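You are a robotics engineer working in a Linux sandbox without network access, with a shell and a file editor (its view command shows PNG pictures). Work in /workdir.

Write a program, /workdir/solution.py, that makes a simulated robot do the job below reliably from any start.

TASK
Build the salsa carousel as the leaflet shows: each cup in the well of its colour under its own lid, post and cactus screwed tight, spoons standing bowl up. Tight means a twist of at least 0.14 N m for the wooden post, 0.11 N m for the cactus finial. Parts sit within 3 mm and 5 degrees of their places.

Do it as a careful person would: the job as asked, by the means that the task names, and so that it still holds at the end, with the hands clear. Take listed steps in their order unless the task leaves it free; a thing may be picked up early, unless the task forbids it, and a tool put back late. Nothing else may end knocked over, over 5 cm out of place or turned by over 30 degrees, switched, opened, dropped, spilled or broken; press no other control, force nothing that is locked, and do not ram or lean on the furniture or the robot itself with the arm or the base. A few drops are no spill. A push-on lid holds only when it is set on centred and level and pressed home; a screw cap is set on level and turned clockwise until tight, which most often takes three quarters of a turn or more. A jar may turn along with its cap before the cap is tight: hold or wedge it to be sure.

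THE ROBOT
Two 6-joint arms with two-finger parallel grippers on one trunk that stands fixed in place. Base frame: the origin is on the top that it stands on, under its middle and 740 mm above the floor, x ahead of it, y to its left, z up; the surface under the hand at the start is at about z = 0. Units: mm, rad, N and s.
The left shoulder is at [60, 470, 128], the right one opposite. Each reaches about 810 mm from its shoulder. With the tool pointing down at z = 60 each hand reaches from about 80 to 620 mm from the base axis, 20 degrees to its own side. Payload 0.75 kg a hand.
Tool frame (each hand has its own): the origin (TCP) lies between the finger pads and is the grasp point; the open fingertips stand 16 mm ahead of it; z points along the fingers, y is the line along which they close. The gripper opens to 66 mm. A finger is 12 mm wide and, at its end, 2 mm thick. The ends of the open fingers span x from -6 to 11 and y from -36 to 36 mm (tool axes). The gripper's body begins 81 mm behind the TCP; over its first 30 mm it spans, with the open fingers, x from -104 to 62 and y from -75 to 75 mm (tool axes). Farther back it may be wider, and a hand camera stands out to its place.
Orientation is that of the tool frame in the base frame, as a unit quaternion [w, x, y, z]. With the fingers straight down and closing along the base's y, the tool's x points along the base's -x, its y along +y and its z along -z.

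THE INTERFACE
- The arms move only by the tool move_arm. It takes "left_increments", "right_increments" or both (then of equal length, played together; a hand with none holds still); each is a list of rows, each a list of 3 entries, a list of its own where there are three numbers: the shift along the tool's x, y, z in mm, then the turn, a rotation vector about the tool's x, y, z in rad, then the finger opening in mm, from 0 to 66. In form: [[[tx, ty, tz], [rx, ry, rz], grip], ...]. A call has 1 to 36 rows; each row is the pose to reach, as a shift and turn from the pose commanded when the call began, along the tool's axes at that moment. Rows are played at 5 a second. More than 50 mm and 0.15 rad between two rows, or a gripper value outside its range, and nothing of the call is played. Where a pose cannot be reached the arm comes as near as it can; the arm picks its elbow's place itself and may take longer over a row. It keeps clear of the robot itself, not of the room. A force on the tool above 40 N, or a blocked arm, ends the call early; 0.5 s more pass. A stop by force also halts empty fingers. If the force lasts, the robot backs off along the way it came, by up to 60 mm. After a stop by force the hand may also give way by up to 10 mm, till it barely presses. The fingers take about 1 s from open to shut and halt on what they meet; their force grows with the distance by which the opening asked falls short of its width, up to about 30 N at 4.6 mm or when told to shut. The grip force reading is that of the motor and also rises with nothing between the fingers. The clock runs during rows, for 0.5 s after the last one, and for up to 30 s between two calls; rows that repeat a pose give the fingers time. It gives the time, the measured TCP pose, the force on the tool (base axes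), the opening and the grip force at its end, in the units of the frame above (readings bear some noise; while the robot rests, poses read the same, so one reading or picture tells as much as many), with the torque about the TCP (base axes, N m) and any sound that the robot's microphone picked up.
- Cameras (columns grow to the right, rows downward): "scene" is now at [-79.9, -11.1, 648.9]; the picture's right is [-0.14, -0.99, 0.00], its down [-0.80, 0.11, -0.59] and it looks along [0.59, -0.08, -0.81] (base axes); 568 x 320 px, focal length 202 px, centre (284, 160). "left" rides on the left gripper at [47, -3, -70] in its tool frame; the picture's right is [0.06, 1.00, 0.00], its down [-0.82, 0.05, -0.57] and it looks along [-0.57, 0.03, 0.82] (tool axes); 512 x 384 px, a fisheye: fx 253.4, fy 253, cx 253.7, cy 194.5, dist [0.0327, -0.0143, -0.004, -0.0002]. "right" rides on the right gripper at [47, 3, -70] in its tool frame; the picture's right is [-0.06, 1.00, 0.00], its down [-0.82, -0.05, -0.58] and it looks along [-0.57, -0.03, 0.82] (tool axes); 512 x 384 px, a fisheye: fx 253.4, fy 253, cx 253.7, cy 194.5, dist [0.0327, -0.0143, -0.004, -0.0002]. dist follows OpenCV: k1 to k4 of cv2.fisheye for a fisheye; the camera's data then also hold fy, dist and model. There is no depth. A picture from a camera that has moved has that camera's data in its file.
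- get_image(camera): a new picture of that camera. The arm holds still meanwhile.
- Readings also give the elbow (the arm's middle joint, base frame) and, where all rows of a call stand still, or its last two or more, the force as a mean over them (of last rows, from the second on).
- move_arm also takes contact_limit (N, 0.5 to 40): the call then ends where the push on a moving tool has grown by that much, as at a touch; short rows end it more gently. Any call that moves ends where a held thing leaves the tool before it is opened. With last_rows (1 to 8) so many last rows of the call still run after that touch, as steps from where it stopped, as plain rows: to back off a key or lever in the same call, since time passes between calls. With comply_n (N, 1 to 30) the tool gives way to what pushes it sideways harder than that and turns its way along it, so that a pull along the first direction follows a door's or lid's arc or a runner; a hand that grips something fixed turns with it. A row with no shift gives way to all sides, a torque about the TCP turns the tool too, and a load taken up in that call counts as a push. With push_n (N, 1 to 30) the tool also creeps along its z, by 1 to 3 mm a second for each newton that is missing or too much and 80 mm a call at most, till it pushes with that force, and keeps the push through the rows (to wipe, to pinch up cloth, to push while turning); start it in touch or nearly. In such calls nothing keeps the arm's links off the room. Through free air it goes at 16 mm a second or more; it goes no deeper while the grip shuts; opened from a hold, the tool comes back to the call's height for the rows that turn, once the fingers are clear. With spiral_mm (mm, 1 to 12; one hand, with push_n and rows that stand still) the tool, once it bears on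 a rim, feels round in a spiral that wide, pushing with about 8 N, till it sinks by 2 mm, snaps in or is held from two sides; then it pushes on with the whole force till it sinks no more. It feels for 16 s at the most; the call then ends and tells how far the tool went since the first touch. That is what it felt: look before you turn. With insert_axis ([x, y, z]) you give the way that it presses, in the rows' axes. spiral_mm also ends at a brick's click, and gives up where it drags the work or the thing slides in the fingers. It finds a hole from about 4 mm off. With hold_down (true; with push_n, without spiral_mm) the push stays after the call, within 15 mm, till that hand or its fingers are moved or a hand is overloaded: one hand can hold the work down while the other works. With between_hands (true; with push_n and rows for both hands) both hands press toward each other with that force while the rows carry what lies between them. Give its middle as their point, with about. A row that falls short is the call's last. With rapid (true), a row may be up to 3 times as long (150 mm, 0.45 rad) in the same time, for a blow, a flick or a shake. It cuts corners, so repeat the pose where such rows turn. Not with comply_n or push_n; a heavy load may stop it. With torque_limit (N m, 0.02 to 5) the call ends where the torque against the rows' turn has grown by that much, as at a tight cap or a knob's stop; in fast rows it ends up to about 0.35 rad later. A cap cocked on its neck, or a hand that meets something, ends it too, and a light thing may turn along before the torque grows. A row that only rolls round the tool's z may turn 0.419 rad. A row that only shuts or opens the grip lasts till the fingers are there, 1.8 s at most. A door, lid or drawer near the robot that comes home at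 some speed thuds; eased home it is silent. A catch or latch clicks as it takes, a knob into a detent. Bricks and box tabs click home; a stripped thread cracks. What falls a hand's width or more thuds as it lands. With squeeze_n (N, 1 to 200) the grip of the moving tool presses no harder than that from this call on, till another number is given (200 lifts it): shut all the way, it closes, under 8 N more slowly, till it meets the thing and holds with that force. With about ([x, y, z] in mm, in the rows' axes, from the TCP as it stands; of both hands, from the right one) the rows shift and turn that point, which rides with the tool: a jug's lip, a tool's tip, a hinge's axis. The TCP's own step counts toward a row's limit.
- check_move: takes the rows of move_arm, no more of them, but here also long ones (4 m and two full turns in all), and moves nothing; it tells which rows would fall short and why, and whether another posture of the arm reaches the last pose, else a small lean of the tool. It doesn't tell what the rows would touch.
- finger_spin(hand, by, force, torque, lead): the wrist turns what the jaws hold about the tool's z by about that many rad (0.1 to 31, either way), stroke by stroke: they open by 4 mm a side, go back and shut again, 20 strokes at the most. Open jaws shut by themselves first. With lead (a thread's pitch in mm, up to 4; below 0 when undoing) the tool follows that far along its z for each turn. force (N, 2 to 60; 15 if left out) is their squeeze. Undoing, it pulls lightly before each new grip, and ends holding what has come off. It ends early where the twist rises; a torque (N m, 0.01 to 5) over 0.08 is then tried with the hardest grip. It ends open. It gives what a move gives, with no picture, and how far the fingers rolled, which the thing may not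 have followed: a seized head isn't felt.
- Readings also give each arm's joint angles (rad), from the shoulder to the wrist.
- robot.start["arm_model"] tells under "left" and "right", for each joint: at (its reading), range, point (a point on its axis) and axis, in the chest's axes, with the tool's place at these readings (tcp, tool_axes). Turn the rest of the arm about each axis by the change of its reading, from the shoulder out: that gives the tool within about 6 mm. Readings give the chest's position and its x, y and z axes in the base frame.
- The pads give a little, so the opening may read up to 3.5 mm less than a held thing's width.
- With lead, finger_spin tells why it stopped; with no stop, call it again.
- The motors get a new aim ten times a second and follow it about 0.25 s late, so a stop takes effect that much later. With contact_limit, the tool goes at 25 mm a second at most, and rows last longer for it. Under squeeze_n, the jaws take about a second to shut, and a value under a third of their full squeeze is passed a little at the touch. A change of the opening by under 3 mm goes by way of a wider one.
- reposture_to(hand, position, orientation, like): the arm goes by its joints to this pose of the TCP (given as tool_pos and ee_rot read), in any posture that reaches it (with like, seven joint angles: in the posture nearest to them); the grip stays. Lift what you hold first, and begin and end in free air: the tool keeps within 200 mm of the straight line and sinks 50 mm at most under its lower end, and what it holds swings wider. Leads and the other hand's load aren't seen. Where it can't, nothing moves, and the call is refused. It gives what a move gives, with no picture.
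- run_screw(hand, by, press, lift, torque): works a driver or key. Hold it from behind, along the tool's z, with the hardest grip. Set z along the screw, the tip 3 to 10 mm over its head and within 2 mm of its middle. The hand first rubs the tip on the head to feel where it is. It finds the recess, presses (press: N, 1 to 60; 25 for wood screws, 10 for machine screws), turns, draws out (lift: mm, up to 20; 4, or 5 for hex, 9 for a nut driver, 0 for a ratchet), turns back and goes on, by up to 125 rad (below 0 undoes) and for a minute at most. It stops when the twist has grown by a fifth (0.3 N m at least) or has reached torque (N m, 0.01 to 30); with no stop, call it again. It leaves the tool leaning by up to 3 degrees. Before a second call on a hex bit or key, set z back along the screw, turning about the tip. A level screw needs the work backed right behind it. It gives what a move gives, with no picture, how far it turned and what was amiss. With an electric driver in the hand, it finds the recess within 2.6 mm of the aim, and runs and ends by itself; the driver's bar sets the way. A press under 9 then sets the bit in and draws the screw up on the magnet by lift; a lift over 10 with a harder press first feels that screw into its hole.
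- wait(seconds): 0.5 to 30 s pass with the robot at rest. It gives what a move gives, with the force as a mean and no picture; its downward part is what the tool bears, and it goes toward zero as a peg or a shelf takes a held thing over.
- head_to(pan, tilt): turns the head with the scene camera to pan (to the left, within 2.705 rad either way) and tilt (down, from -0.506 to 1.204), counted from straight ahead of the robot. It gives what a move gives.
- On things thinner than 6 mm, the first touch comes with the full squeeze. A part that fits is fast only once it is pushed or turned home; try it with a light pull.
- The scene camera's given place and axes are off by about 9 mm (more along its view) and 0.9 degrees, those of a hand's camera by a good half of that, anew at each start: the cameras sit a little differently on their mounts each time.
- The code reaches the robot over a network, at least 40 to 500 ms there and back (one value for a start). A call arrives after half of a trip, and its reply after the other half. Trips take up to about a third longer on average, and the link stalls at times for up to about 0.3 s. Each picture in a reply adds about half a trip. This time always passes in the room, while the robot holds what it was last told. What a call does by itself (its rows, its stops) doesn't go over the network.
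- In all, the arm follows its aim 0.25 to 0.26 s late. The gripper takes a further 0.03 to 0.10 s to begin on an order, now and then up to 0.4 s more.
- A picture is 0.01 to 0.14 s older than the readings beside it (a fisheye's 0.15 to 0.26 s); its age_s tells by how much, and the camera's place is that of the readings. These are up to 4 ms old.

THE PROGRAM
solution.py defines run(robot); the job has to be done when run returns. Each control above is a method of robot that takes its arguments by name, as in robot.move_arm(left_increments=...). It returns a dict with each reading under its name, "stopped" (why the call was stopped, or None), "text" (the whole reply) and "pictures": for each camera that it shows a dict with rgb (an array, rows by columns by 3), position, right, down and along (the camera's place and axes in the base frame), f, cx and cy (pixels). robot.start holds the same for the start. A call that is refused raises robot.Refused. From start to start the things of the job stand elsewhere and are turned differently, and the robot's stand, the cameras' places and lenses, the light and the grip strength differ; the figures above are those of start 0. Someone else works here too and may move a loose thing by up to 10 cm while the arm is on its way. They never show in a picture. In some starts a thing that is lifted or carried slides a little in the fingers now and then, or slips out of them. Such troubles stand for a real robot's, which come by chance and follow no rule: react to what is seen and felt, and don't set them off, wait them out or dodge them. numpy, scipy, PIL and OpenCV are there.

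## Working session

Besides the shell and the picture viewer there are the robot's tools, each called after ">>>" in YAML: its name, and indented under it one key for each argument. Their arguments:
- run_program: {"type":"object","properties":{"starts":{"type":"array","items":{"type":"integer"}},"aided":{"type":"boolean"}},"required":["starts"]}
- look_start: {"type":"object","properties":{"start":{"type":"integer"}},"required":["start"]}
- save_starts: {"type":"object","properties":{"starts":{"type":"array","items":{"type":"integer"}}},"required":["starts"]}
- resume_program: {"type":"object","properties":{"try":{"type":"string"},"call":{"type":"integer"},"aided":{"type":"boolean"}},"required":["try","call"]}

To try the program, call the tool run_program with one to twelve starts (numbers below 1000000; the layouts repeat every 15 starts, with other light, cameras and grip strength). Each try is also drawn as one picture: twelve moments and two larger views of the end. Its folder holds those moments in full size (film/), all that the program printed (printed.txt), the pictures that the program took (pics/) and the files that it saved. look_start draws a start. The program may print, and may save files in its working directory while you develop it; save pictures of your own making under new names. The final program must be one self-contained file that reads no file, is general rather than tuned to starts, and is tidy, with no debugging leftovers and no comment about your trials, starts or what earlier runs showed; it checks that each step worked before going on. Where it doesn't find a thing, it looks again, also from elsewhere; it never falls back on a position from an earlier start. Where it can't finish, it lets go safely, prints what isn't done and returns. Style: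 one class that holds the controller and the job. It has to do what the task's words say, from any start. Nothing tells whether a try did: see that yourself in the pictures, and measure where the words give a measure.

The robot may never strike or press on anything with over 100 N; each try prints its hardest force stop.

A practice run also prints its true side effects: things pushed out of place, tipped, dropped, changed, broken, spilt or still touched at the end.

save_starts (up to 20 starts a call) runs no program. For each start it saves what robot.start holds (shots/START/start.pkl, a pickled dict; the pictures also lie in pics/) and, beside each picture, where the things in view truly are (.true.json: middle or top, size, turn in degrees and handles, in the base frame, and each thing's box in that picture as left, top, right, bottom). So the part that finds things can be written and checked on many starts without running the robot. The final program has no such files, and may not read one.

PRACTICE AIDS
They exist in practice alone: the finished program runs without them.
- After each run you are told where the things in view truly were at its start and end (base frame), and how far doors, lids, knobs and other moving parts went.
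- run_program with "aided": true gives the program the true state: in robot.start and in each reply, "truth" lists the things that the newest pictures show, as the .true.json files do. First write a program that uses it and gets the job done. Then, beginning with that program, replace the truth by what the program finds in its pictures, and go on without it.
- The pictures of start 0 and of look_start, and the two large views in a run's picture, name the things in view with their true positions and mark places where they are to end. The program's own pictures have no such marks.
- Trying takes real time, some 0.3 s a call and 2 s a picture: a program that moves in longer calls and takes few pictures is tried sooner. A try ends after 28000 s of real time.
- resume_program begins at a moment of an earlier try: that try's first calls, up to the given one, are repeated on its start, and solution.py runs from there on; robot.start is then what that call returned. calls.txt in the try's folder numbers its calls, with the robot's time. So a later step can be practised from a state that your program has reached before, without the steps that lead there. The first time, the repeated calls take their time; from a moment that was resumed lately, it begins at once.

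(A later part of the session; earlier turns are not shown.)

```bash
cd /workdir/dev; ls; wc -l p*.py devwrap.py mock.py mock2.py; cat devwrap.py
```

```text
_e.py
_v.py
bak
bak2
bak3
base0.py
bench.py
bsum.py
build.py
calib.py
det1.py
devwrap.py
dv.py
e2.py
e3.py
e4.py
ed.py
eng.py
fing.py
fing2.py
fing3.py
fit2.py
fit3.py
fit4.py
fit_tt.py
geo.py
kin.py
layouts.pkl
layouts_old.pkl
lib.py
mk_layouts.py
mk_scenes.py
mock.py
mock2.py
models0.py
mot.py
mot2.py
old
old_p3_kin.py
ovs.py
p0_geom.py
p1_shapes.py
p2_vision.py
p3_kin.py
p4_parts.py
p5_est.py
p6_move.py
p7_job.py
replay.py
s1.py
s2.py
s3.py
s4.py
s5.py
scenes.pkl
shape.py
sheet.py
t_area.py
t_area2.py
t_cactus.py
t_cups.py
t_ex.py
t_fing.py
t_fr.py
t_fr2.py
t_one.py
t_play.py
t_probe.py
t_replay.py
t_search.py
t_sh.py
t_sp.py
t_survey.py
t_sv.py
t_sv2.py
t_sv3.py
t_sv4.py
t_sv5.py
t_tau.py
t_yaw.py
undist.py
w.sh
    85 p0_geom.py
   116 p1_shapes.py
   376 p2_vision.py
   172 p3_kin.py
   101 p4_parts.py
   337 p5_est.py
   199 p6_move.py
   685 p7_job.py
   110 devwrap.py
    53 mock.py
    25 mock2.py
  2259 total


# ======== DEV ONLY ========
import pickle, time, os, traceback, json
np.set_printoptions(precision=1, suppress=True, linewidth=200)
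TRUE = {'turntable': 'wooden turntable', 'foot': 'carousel foot', 'ring': 'glide ring', 'collar': 'brass collar', 'post': 'wooden post', 'cactus': 'cactus finial'}
for c in WELL_COLOURS: TRUE[c + ' cup'] = c + ' salsa cup'; TRUE[c + ' lid'] = c + ' cup lid'
DEG = np.array([1, 1, 1, 57.3, 57.3, 57.3])
class Spy:
    def __init__(s, robot, n=0):
        s.robot, s.start, s.Refused, s.n, s.log, s.truth, s.f, s.reply = robot, robot.start, robot.Refused, n, [], {}, open('dev.txt', 'w', 1), None
    def say(s, *a): print(f'[{s.n}]', *a, file=s.f)
    def __getattr__(s, name):
        def call(**k):
            s.n += 1
            try: r = getattr(s.robot, name)(**k)
            except s.Refused as e: s.say('REFUSED', name, e); raise
            s.log.append((s.n, name, k, {a: ({c: {x: y for x, y in p.items() if x != 'rgb'} for c, p in b.items()} if a == 'pictures' else b) for a, b in r.items()}))
            if name != 'get_image': s.reply = r
            t = r.get('truth')
            if t is not None: s.truth = {x['name']: x for x in (t['things'] if isinstance(t, dict) else t)}
            extra = [l for l in r['text'].split('\n') if not l.startswith(('t:', 'left_', 'right_', 'chest', 'head', 'left joints', 'right joints'))]
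            if name != 'get_image' and (extra or r['stopped']): s.say('TEXT', name, r['stopped'], extra)
            return r
        return call
def overlay(b, view, z=1.5):
    im = cv2.resize(np.clip(view.rgb, 0, 255).astype(np.uint8), None, fx=z, fy=z, interpolation=cv2.INTER_CUBIC)
    bl = cv2.resize(view.blind.astype(np.uint8), im.shape[1::-1], interpolation=cv2.INTER_NEAREST) > 0; im[bl, 2] = im[bl, 2] // 2 + 60
    view.pose = b.place(view.camera)
    for t in b.things.values():
        if not t.found or (t.seen is None and view.dist is not None): continue
        w = b.place(t); e = body_edges(view, t.body, w, b.scene(but=[t])); col = {True: (0, 255, 0), False: (255, 0, 0), None: (255, 0, 255)}[t.seen]
        for u in project(view, apply(w, e.points)): cv2.circle(im, (int(((u[0] + .5) * z - .5) * 16), int(((u[1] + .5) * z - .5) * 16)), 10, col, -1, cv2.LINE_AA, 4)
    return im
class Dev(CarouselBuilder):
    def say(s, *a): s.robot.say(*a)
    def accept(s, node, camera, fit, floor):
        m = twist_between(s.place(node), fit.pose); r = super().accept(node, camera, fit, floor)
        s.notes = getattr(s, 'notes', []) + [f'{node.name}:{fit.share:.2f}/{np.linalg.norm(m[:3]):.1f}/{np.linalg.norm(m[3:])*57:.1f}' + (f'!{r:.0f}' if r > 12 else '')]
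        return r
    def look(s, arm, *wanted):
        s.notes = []; r = super().look(arm, *wanted)
        os.makedirs('ov', exist_ok=True); cv2.imwrite(f'ov/{s.robot.n:04d}.jpg', overlay(s, arm.view)[..., ::-1])
        s.robot.log.append((s.robot.n, 'look', arm.name, dict(tool=arm.relative, width=arm.width, camera=s.place(arm.camera), held=arm.held and arm.held.name, things={n: (s.place(t), t.seen) for n, t in s.things.items() if t.found})))
        tr = ''
        for t in wanted:
            x = s.robot.truth.get(TRUE.get(t.name))
            if x: tr += f" {t.name} err {apply(s.place(t), t.body.middle) - x['centre']} tilt {x['tilt']}/{np.degrees(np.arccos(min(1,s.place(t)[2,2]))):.1f}"
        tr += ' yaws ' + str([s.robot.truth.get(TRUE[n], {}).get('yaw') for n in ('foot', 'turntable', 'post', 'cactus')])
        s.say('look', arm.name, [t.name for t in wanted], r, ' '.join(s.notes), 'FAIL:' + ','.join(n for n, t in s.things.items() if t.seen is False), tr)
        return r
    def play(s, arm, path, opening=None, rests=1, free=True, **o):
        q0, s0 = arm.joints, arm.sense; r = super().play(arm, path, opening, rests, free, **o)
        goal = path[-1] if len(path) else q0
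        m = twist_between(forward(arm.chain, goal, arm.error)[0], arm.relative) * DEG
        s.robot.log.append((s.robot.n, 'play', arm.name, dict(q0=q0, s0=s0, goal=goal, q=arm.joints, cmd=arm.command, sense=arm.sense, free=free, held=arm.held and arm.held.name, n=len(path))))
        s.say('  play', arm.name[0], len(path), 'at', arm.relative[:3, 3], 'miss', m, 'w', arm.width, 'F', np.array(r[arm.name + '_force']), 'Tz', r[arm.name + '_wrist_torque'][2], '' if free else 'contact', 'j5', round(np.degrees(arm.joints[5]), 1), round(np.degrees(arm.command[5]), 1))
        return r
    def best_grasp(s, thing, *a):
        t = time.process_time(); p = super().best_grasp(thing, *a)
        s.say('PLAN', thing.name, p and (p.arm.name, round(float(p.cost), 1), round(np.degrees(np.arccos(min(1, -p.grasp[2, 2]))))), 'cpu', round(time.process_time() - t, 1)); return p
    def lower(s, arm, host, seat):
        r = super().lower(arm, host, seat); o = s.offset(arm.held, host, seat); s.say('LOWERED', arm.held.name, o[0], round(np.degrees(o[1]), 1)); return r
    def sits(s, thing, seat):
        r = super().sits(thing, seat); o = s.offset(thing, s.things[thing.host], seat); abs(o[0]).max() < 20 and s.say('SITS', thing.name, r, o[0], round(np.degrees(o[1]), 1)); return r
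    def search(s, view, thing, *a, **k):
        r = super().search(view, thing, *a, **k); s.say('search', view.camera.name, thing.name, r, s.place(thing)[:3, 3], round(s.place(thing)[2, 2], 1))
        return r
    def survey(s):
        super().survey(); os.makedirs('ov', exist_ok=True); cv2.imwrite(f'ov/{s.robot.n:04d}.jpg', overlay(s, s.photograph())[..., ::-1])
    def persist(s, step):
        def logged():
            if s.setbacks >= 5: raise KeyError('dev: enough setbacks')
            try: return step()
            except (RuntimeError, ValueError, cv2.error, s.robot.Refused) as e: s.say('SETBACK', repr(e), ' < '.join(f.name for f in traceback.extract_tb(e.__traceback__)[::-1][:6])); raise
        r = super().persist(logged); s.checkpoint('left ' + str(len(s.undone())))
        if STOP(s): raise KeyError('dev: stop')
        return r
    def prepare(s):
        if RESUME is None: super().prepare()
    def inspect(s): s.say('INSPECT'); return super().inspect()
    def make_room(s, t): s.say('MAKE ROOM', t.name); return super().make_room(t)
    def lose(s, t): s.say('LOSE', t.name); return super().lose(t)
    def recover(s):
        try: return super().recover()
        except (RuntimeError, s.robot.Refused) as e: s.say('SETBACK in recover', e, ' < '.join(f.name for f in traceback.extract_tb(e.__traceback__)[::-1][:5])); raise
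    def stroke(s, a, d, t): r = super().stroke(a, d, t); s.say('STROKE', round(d), r); return r
    def settle(s, t, seat): o = s.offset(t, s.things[t.host], seat); s.say('SETTLE', t.name, o[0], round(np.degrees(o[1]), 1)); return super().settle(t, seat)
    def crank(s, d): s.say('CRANK', round(d)); return super().crank(d)
    def set_aside(s, t, g=None): s.say('ASIDE', t.name); return super().set_aside(t, g)
    def checkpoint(s, label):
        d = {k: v for k, v in s.__dict__.items() if k != 'robot'}
        for a in s.arms: a.view = None
        pickle.dump(d, open(f'ck_{s.robot.n:04d}.pkl', 'wb')); s.say('CHECKPOINT', label, 't', s.robot.reply and s.robot.reply['t'], 'cpu', round(time.process_time()), 'wall', round(time.time() - T0))
T0 = time.time(); STOP = lambda b: False
def dev_start(robot, resume=None):
    if resume is None: return Dev(Spy(robot))
    b = Dev.__new__(Dev); b.__dict__.update(pickle.load(open(resume, 'rb'))); b.robot = Spy(robot, int(resume[-8:-4]))
    fresh = {d['name']: d for d in inventory()}; b.__dict__.setdefault('unchecked', False)
    for n, t in b.things.items():
        if t.seat is not None: t.seat = min(fresh[n]['seats'], key=lambda x: abs(x - t.seat).sum())
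        t.__dict__.update(fresh[n]); t.__dict__.setdefault('astray', False); t.__dict__.setdefault('turned', False)
    return b
def run(robot):
    global RESUME
    if robot.start['t'] < 1: RESUME = None
    b = dev_start(robot, RESUME)
    try: b.build()
    except Exception: b.say(traceback.format_exc()); print(traceback.format_exc()[-200:])
    finally: pickle.dump(b.robot.log, open('log.pkl', 'wb'))
```

```bash
cd /workdir/dev; cat p7_job.py | sed -n 1,420p
```

```text
    # ----- Knowing where things are

    def middle(self, thing):
        return apply(self.place(thing), thing.body.middle)

    def doubt(self, thing):
        thing.marker.confirmed, thing.astray = False, True

    def lose(self, thing):
        if not thing.marker.confirmed:
            thing.refuted.append(self.place(thing))
        self.doubt(thing)
        thing.found, thing.seat, thing.tight = False, None, False

    def spot(self, arm, thing):
        """Looks for a thing at its known place. Tells whether it shows, or None if it is hidden.

        What fails to show twice in a row is lost, and is looked for wherever else the hand's camera sees.
        If what carries it does not show either, it is that which has been moved.
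        """
        if self.look(arm, thing.marker) or thing.marker.seen is None:
            return thing.marker.seen
        root = self.lineage(thing)[-1]
        lost = root if thing in (root, root.marker) or self.observe(arm.view, root.marker, [5]) is False else thing
        if self.captive(lost):
            return None
        if lost.marker.confirmed or not lost.astray:
            self.doubt(lost)
            return False
        self.lose(lost)
        if self.search(arm.view, lost) and not self.observe(arm.view, lost.marker):
            self.lose(lost)
        return lost.found

    def visit(self, thing):
        """Has a close look at a thing, and more if it is hidden or turns out to be elsewhere."""
        sightings = []
        for attempt in range(4):
            point = self.middle(thing)
            arm = self.hover(point, 150, attempt > 0 or thing in self.spoons)
            if arm is None:
                break
            sightings.append(self.spot(arm, thing))
            if sightings[-1] and np.linalg.norm(self.middle(thing) - point) < 20 + 30 * (not thing.astray):
                return True
            if not all(link.found for link in self.lineage(thing)):
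                return False
        if thing.seat is None or False in sightings:
            self.lose(thing)
        return False

    def search_views(self, last):
        """Pictures of the table: by hand where a thing was last, by the head, and by hand all over."""
        grid = sorted((np.array([x, y, 0]) for x in (120, 300, 480) for y in range(-500, 501, 200)),
                      key=lambda point: np.linalg.norm(point - last))
        for number, point in enumerate([last * [1, 1, 0], *grid]):
            arm = self.hover(point, 210)
            if arm:
                yield self.photograph(arm)
            for pan, tilt in HEAD_ANGLES if number == 0 else ():
                self.park()
                self.read(self.robot.head_to(pan=pan, tilt=tilt))
                yield self.photograph()

    def study(self, thing, point):
        """Looks at a point from several sides for a stray thing that may lean on others in any way."""
        views, point = [], np.array([*point[:2], 50])
        for _ in range(3 if thing.astray and thing.pitches else 0):
            arm = self.hover(point, 150, True, [view.pose[:3, 3] for view in views])
            if arm:
                self.look(arm)
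                views.append(arm.view)
        where = explain(views, self.scene([thing]), thing.body, point, self.dice) if views else None
        if where is None:
            return False
        self.put(thing, None, where, [4, 4, 4, 0.1, 0.1, 0.1])
        thing.confirmed = True
        return self.visit(thing)

    def find(self, thing):
        last = self.middle(thing)
        for number, view in enumerate(self.search_views(last)):
            glimpses = [self.middle(thing)] if self.search(view, thing, 0.35) else []
            if (glimpses and self.visit(thing)) or any(self.study(thing, point) for point in glimpses + [last] * (number == 0)):
                return
        thing.refuted.clear()
        raise RuntimeError(f"the {thing.name} cannot be found")

    def tour(self):
        """Has a close look at every thing that is not known for sure, which also teaches how the arms err."""
        for thing in self.things.values():
            if thing.found and not thing.marker.confirmed and thing.name != "leaflet" and (thing.astray or not thing.parent):
                self.visit(thing)
        for thing in self.things.values():
            if not thing.found:
                self.find(thing)

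    def inspect(self):
        """Makes sure that the loose things on the turntable still sit in their places."""
        loose = [thing for thing in self.things.values() if thing.seat is not None and thing.host not in ON_AXIS]
        left = [thing for thing in loose if not any(other.parent is thing for other in loose)]
        while left:
            thing = left.pop()
            if self.visit(thing) and not self.sits(thing, thing.seat):
                thing.seat = None
            left = [other for other in left if not (other.seen and self.sits(other, other.seat))]
        self.unchecked = False

    # ----- Choosing grasps

    def best_grasp(self, thing, families, sequel, lift=30):
        """The arm and grasp that take a thing most easily, counting the cost of the sequel. None if none does.

        Round a thing that leans, grasps are turned a little toward the plumb one, in which the pads close level.
        """
        where, best, options = self.place(thing), SimpleNamespace(cost=np.inf), []
        solids = self.surroundings(self.lineage(thing) + self.touching(thing, where))
        plumb, play = np.degrees(heading(where[2])), 8 * (np.hypot(*where[2, :2]) > 0.2)
        for family in families:
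            for tilt, azimuth in product(family.tilts, family.azimuths):
                grasp = grasp_pose(family, azimuth + np.clip(wrap(plumb - azimuth, 180), -play, play), tilt)
                slant = lean_of(where @ grasp @ pose(rotation=DOWN))
                cost = max(slant, min(abs(tilt), 90)) / 15 + 10 * abs((where @ grasp)[2, 1])
                options += [(cost + self.dice.uniform(0, 1.5 * self.setbacks), arm, family, grasp)
                            for arm in self.arms if slant < 100]
        for cost, arm, family, grasp in sorted(options, key=lambda option: option[0]):
            if cost + 0.5 >= best.cost:
                break
            cost += self.posture_cost(arm, approach(where @ grasp, family.way, lift), family.opening, *solids)
            if cost < best.cost:
                cost += sequel(arm, family, grasp)
            if cost < best.cost:
                best = SimpleNamespace(cost=cost, arm=arm, family=family, grasp=grasp, thing=thing)
        return best if best.cost < np.inf else None

    def seating(self, thing, host, seat, slack=0):
        """A function that tells, for a grasp, the cost and the best spin of the thing in this seat."""
        goals = {degrees: self.place(host) @ spin(degrees, apply(seat, thing.body.middle * UP)) @ seat
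                 for degrees in (thing.spins if host else ROUND)}
        solids = self.surroundings(self.lineage(host) + self.touching(thing, goals[0]), [thing])
        entry, known = thing.entry if host else 0, {}

        def judge(arm, family, grasp):
            costs = []
            for degrees, goal in goals.items():
                tool = goal @ grasp
                key = arm.name, family.width, *(tool.round(2) + 0).flat
                if key not in known:
                    known[key] = self.posture_cost(arm, approach(tool, family.way, entry + 22), family.width + 10,
                                                   *solids, slack)
                costs.append((known[key], degrees))
            return min(costs)

        return judge

    def plan_transfer(self, thing, host, seat, families=()):
        judge = self.seating(thing, host, seat)
        return self.best_grasp(thing, families or thing.grips, lambda *grasp: judge(*grasp)[0])

    def plan_sweep(self, thing, families, motions):
        """Plans a grasp with which the thing, and all on it, can be taken through these motions."""
        solids = self.surroundings([], self.riders(thing) + self.lineage(thing))

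        def sequel(arm, family, grasp):
            tools = [motion @ self.place(thing) @ grasp for motion in (np.eye(4), *motions)]
            return self.posture_cost(arm, tools[:-1] + approach(tools[-1], family.way), family.opening, *solids)

        return self.best_grasp(thing, families, sequel, 0)

    # ----- Taking hold and letting go

    def reach_for(self, plan):
        """Brings the open fingers round a thing, looking on the way."""
        arm, thing, way = plan.arm, plan.thing, plan.family.way
        self.park(but=arm)
        planned = self.place(thing) @ plan.grasp
        self.travel(arm, self.joints_for(arm, planned @ pose(way[0])), plan.family.opening)
        sightings = []
        for number in range(5):
            trusting = self.setbacks > 1 and sightings[:2] == [True, True]
            sightings.append((self.look(arm, thing.marker) or None) if trusting else self.spot(arm, thing))
            target = self.place(thing) @ plan.grasp
            hidden = sightings == [None, None] and not self.captive(thing)
            if False in sightings or hidden or strides(planned, target, np.repeat([15, 0.3], 3)) > 1:
                raise RuntimeError(f"the {thing.name} does not show where it was")
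            arm.family = plan.family
            if number == 0:
                self.slide(arm, target @ pose(way[1]))
            elif strides(arm.relative, target, np.repeat([1.2 + 0.3 * number, 0.035], 3)) < 1:
                return
            else:
                self.home_in(arm, target, 1.1, 1.1)
        if strides(arm.relative, target, np.repeat([3, 0.06], 3)) > 1:
            raise RuntimeError(f"the fingers do not get round the {thing.name}")

    def close_on(self, plan):
        self.play(plan.arm, [], 0, rests=2)
        if not -7 < plan.arm.width - plan.family.width < 2.5:
            self.loosen(self.lineage(plan.thing)[-1] if self.captive(plan.thing) else plan.thing, 5 * ON_TABLE)
            plan.thing.turned &= plan.arm.width > 5
            raise RuntimeError(f"the fingers did not close on the {plan.thing.name}")

    def pick(self, plan):
        arm, thing = plan.arm, plan.thing
        self.reach_for(plan)
        self.close_on(plan)
        thing.origin, thing.goal, thing.seat = (thing.parent, thing.relative), None, None
        thing.astray, thing.turned, thing.refuted = False, False, []
        self.attach(thing, arm)
        arm.held, arm.grasp = thing, plan.grasp
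        self.loosen(thing, [1, 1, 0.5, 0.02, 0.03, 0.02], arm.relative @ pose(PAD))
        self.slide(arm, pose(30 * UP) @ arm.relative, step=6)
        self.loosen(arm, [0.3, 0.3, 1, 0.003, 0.003, 0.001])
        if self.check_hold(arm) is False and self.setbacks < 2:
            raise RuntimeError(f"the {thing.name} is not in the hand as it should be")

    def check_hold(self, arm, *others):
        """Measures how the thing lies in the hand. It may have slid or swung between the pads."""
        self.loosen(arm.held, [0.8, 0.2, 0.8, 0.008, 0.03, 0.008], arm.relative @ pose(PAD))
        self.look(arm, arm.held, *others)
        if not self.holds(arm):
            raise RuntimeError(f"the {arm.held.name} has slipped out of the fingers")
        return arm.held.seen

    def holds(self, arm):
        return arm.width > arm.family.width - 8

    def withdraw(self, arm):
        """Opens the fingers and takes them out the way they came, as far as the arm reaches."""
        family, arm.family = arm.family, None
        self.play(arm, [], max(family.width + 10, min(arm.opening, family.opening)), rests=3)
        way = [arm.relative @ pose(step) for step in family.way[::-1]]
        self.slide(arm, *takewhile(lambda tool: solve_joints(arm.chain, tool, arm.error) is not None, way))

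    def let_go(self, arm, host):
        thing = arm.held
        self.relax(arm)
        self.attach(thing, host)
        self.loosen(thing, [1, 1, 2.5, 0.02, 0.02, 0.02])
        arm.held = None
        self.withdraw(arm)

    # ----- Setting things in their places

    def over(self, arm, host, seat, height):
        """The tool pose that holds its thing this high above a seat."""
        return pose(height * UP) @ self.place(host) @ seat @ inverse(arm.held.relative)

    def offset(self, thing, host, seat):
        """Where a thing is against a seat, and the angle by which it leans."""
        where, goal = self.place(thing), self.place(host) @ seat
        return (where - goal)[:3, 3], np.arccos(min(where[:3, 2] @ goal[:3, 2], 1))

    def lower(self, arm, host, seat):
        """Lowers the held thing toward a seat till it bears on something. Gives the height left."""
        height = self.offset(arm.held, host, seat)[0][2]
        while True:
            height = max(height - 10, -2)
            self.slide(arm, self.over(arm, host, seat, height), step=3, free=False)
            left = self.offset(arm.held, host, seat)[0][2]
            if left - height > 4.5 or height == -2:
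                return left

    def insert(self, arm, host, seat):
        """Lines the held thing up over a seat and lowers it in; if it catches, lines it up anew or a little aside.

        On a stud, in and not in differ by little, so the heights at which it came to rest are also compared.
        """
        thing, entry = arm.held, arm.held.entry if host else 0
        cost, degrees = self.seating(thing, host, seat, 2)(arm, arm.family, inverse(thing.relative))
        if cost == np.inf:
            raise RuntimeError(f"the {thing.name} has swung too far in the hand")
        seat = spin(degrees, apply(seat, thing.body.middle * UP)) @ seat
        thing.goal, marker = (host, seat), [] if host is None else [self.lineage(host)[-1].marker]
        self.travel(arm, self.joints_for(arm, self.over(arm, host, seat, entry + 22)))
        heights = []
        for aside in (0, 0, 1.8, 0, -1.8, 0):
            self.check_hold(arm, *marker)
            if marker and marker[0].seen is False and thing.name != "turntable":
                self.doubt(self.lineage(host)[-1])
                raise RuntimeError(f"the {marker[0].name} is not where it was")
            aim = pose(aside * np.cross(arm.relative[:3, 1], UP) @ self.place(host)[:3, :3]) @ seat
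            self.slide(arm, self.over(arm, host, aim, entry + 12), step=4)
            self.check_hold(arm)
            self.home_in(arm, self.over(arm, host, aim, entry + 3), 0.8, 2)
            heights.append(self.lower(arm, host, aim))
            limit = np.clip(max(heights) - 1.5, entry - (3.5 if len(heights) < 6 else 1.3), entry - 0.5)
            if heights[-1] < (limit if thing.twist and host else 2.5):
                return
            self.slide(arm, self.over(arm, host, seat, entry + 22), step=6)
        raise RuntimeError(f"the {thing.name} does not go into its place")

    def captive(self, thing):
        """Whether a thing is down on the spindle or turned onto its thread, so that it must not be pulled at."""
        if thing.host not in ON_AXIS:
            return False
        shift, lean = self.offset(thing, self.things[thing.host], thing.seats[0])
        return np.hypot(*shift[:2]) < 8 and (abs(shift[2]) < 3.5 or (thing.turned and abs(shift[2]) < 15 and lean < 0.11))

    def sits(self, thing, seat):
        shift, lean = self.offset(thing, self.things[thing.host], seat)
        highest, steepest = (thing.entry + 1, 0.05) if thing.twist else (2.5, 0.075)
        widest = 5 if thing in self.spoons else 2.7  # This far down, a spoon can only be inside its socket.
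        return self.captive(thing) or (np.hypot(*shift[:2]) < widest and -3 < shift[2] < highest and lean < steepest)

    def confirm(self, arm, thing, seat):
        self.loosen(self.things["foot"], 0.7 * ON_TABLE)
        self.loosen(self.things["turntable"], [0, 0, 0, 0, 0, 0.015])
        if not (self.spot(arm, thing) or self.captive(thing) or self.visit(thing)) or not self.sits(thing, seat):
            raise RuntimeError(f"the {thing.name} does not sit in its place")
        self.settle(thing, seat)

    def settle(self, thing, seat):
        """Takes into the estimate that a seat holds its thing centred and upright."""
        self.attach(thing, self.things[thing.host])
        thing.seat, thing.astray = seat, False
        upright = pose(seat[:3, 3], align(thing.relative[:3, 2], UP) @ thing.relative[:3, :3])
        play, lean = (0.2 if thing.twist else 0.4, 0.003) if thing.host in ON_AXIS else (1.5, 0.01)
        rise = np.inf if thing.twist else 0.3
        self.tie(thing, self.things[thing.host], upright, np.diag(np.array([play, play, rise, lean, lean, np.inf]) ** -2))
        if thing.name == "turntable":
            thing.parent.marker = thing

    def put_back(self, arm):
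        """Sets the held thing down where it was taken from."""
        host, relative = arm.held.origin
        seat = pose(relative[:3, 3], (relative @ arm.grasp @ arm.held.relative)[:3, :3])
        self.travel(arm, self.joints_for(arm, self.over(arm, host, seat, 36)))
        self.home_in(arm, self.over(arm, host, seat, 27), 0.8, 2)
        self.lower(arm, host, seat)
        self.let_go(arm, host)

    def free_spots(self, thing, for_both):
        """Roomy spots on the table: within easy reach of both arms, or else a short way from the thing."""
        foot = self.place(self.things["foot"])
        solids = make_solids([*self.scene([thing]), *self.stands(), (self.things["turntable"].body, foot)])
        spots = np.array(list(product(range(140, 441, 20), range(-440, 441, 20), [8])), float)
        stretch = np.array([np.linalg.norm(spots - arm.chain.points[0], axis=1) for arm in self.arms])
        way = np.linalg.norm(spots - self.middle(thing), axis=1)
        strain = abs(stretch - 380).max(0) / 24 if for_both else abs(way - 220) / 40
        room = distances(solids, spots)
        merit = np.where(room > 38, np.minimum(room, thing.body.bound + 30) - strain, -np.inf)
        while merit.max() > -np.inf:
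            spot = spots[merit.argmax()]
            merit[np.linalg.norm(spots - spot, axis=1) < 60] = -np.inf
            yield spot * [1, 1, 0]

    def grips_for_table(self, thing):
        return thing.righting_grips if thing.righting_grips and lean_of(self.place(thing)) > 60 else thing.grips

    def set_aside(self, thing, goal=None):
        """Puts a thing on a free spot, as upright as can be; if upright, then so that it can be taken on to a goal."""
        kept, where, families = (thing.parent, thing.relative), self.place(thing), self.grips_for_table(thing)
        if self.best_grasp(thing, families, lambda *_: 0) is None:
            return False
        now, twirl = lean_of(where), np.arctan2(*where[2, :2]) * (np.hypot(*where[2, :2]) > 0.2)
        leans = [lean for lean in thing.leans if lean < max(now, thing.leans[0]) + 10]
        leans += [now] * int(now > leans[-1] + 10)
        for lean, spot in product(leans, islice(self.free_spots(thing, bool(goal)), 8)):
            seat = pose(spot) @ grounded(thing.body, turn([np.radians(lean), 0, 0]) @ turn_z(twirl))
            plan = self.plan_transfer(thing, None, seat, families) if now - lean < 125 else None
            if plan and goal and lean == 0:
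                thing.parent, thing.relative = None, seat
                plan = self.plan_transfer(thing, *goal) and plan
                thing.parent, thing.relative = kept
            if plan:
                self.pick(plan)
                self.insert(plan.arm, None, seat)
                self.let_go(plan.arm, None)
                if 0 < lean < 60:
                    self.put(thing, None, pose(spot), [15, 15, 0.1, 0.001, 0.001, 0.01])
                self.spot(plan.arm, thing)
                return True
        return False

    def make_room(self, thing, seated_too=False):
        """Sets aside a neighbour that hinders the hand in taking a thing. Tells whether there was one."""
        def cost():
            plan = self.best_grasp(thing, self.grips_for_table(thing), lambda *_: 0)
            return plan.cost if plan else np.inf

        gaps = {name: np.linalg.norm(self.middle(other) - self.middle(thing)) for name, other in self.things.items()
                if other.grips and other is not thing and not self.riders(other)
                and (other.parent is None or (seated_too and other.colour in WELL_COLOURS and not other.twist))}
        for other in [self.things[name] for name in sorted(gaps, key=gaps.get) if gaps[name] < 170]:
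            before, other.found = cost(), False
            after, other.found = cost(), True
            if after <= before - 2.5 and self.set_aside(other):
                return True
        return False

    def shove(self, thing):
        """Pushes a thing out of a corner of the table with the shut fingers. Tells whether there was a way."""
        points, middle = apply(self.place(thing), thing.body.points), self.middle(thing)
        around, without = self.surroundings([thing]), self.surroundings([], [thing])
        best, low = (np.inf, None, None, None), max(middle[2] / 2, 6.5)
        for ahead in [level(np.radians(azimuth)) for azimuth in ROUND] if points[:, 2].min() < 10 else ():
            gaps = [distances(without[1], points + way * ahead).min() for way in range(0, 71, 10)]
            if min(gaps) < min(gaps[0], 0) - 3 or gaps[-1] < gaps[0] + 10:
                continue
            start = pose(middle * [1, 1, 0] + (((points - middle) @ ahead).min() - 12) * ahead + low * UP)
            for arm, tilt, azimuth in product(self.arms, (0, 25, -25), ROUND[::3]):
                tool = start @ grasp_pose(grip(0, 0, ()), azimuth, tilt)
                way = [pose(shift) @ tool for shift in (70 * UP, 0 * UP, 40 * ahead, 80 * ahead, 70 * (ahead + UP))]
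                cost = abs(tilt) / 15 - gaps[-1] / 5 + self.dice.uniform(0, self.setbacks)
                for tools, solids in ((way[:2], around), (way[1:], without)):
                    cost += self.posture_cost(arm, tools, 0, *solids) if cost < best[0] else 0
                if cost < best[0]:
                    best = cost, arm, way, ahead
        _, arm, way, ahead = best
        if arm:
            self.park(but=arm)
            self.travel(arm, self.joints_for(arm, way[0]), 0)
            self.look(arm)
            self.put(thing, None, pose(70 * ahead) @ self.place(thing), [15, 15, 2, 0.2, 0.2, 0.2])
            self.doubt(thing)
            self.slide(arm, *way[1:], step=5)
        return arm is not None
```

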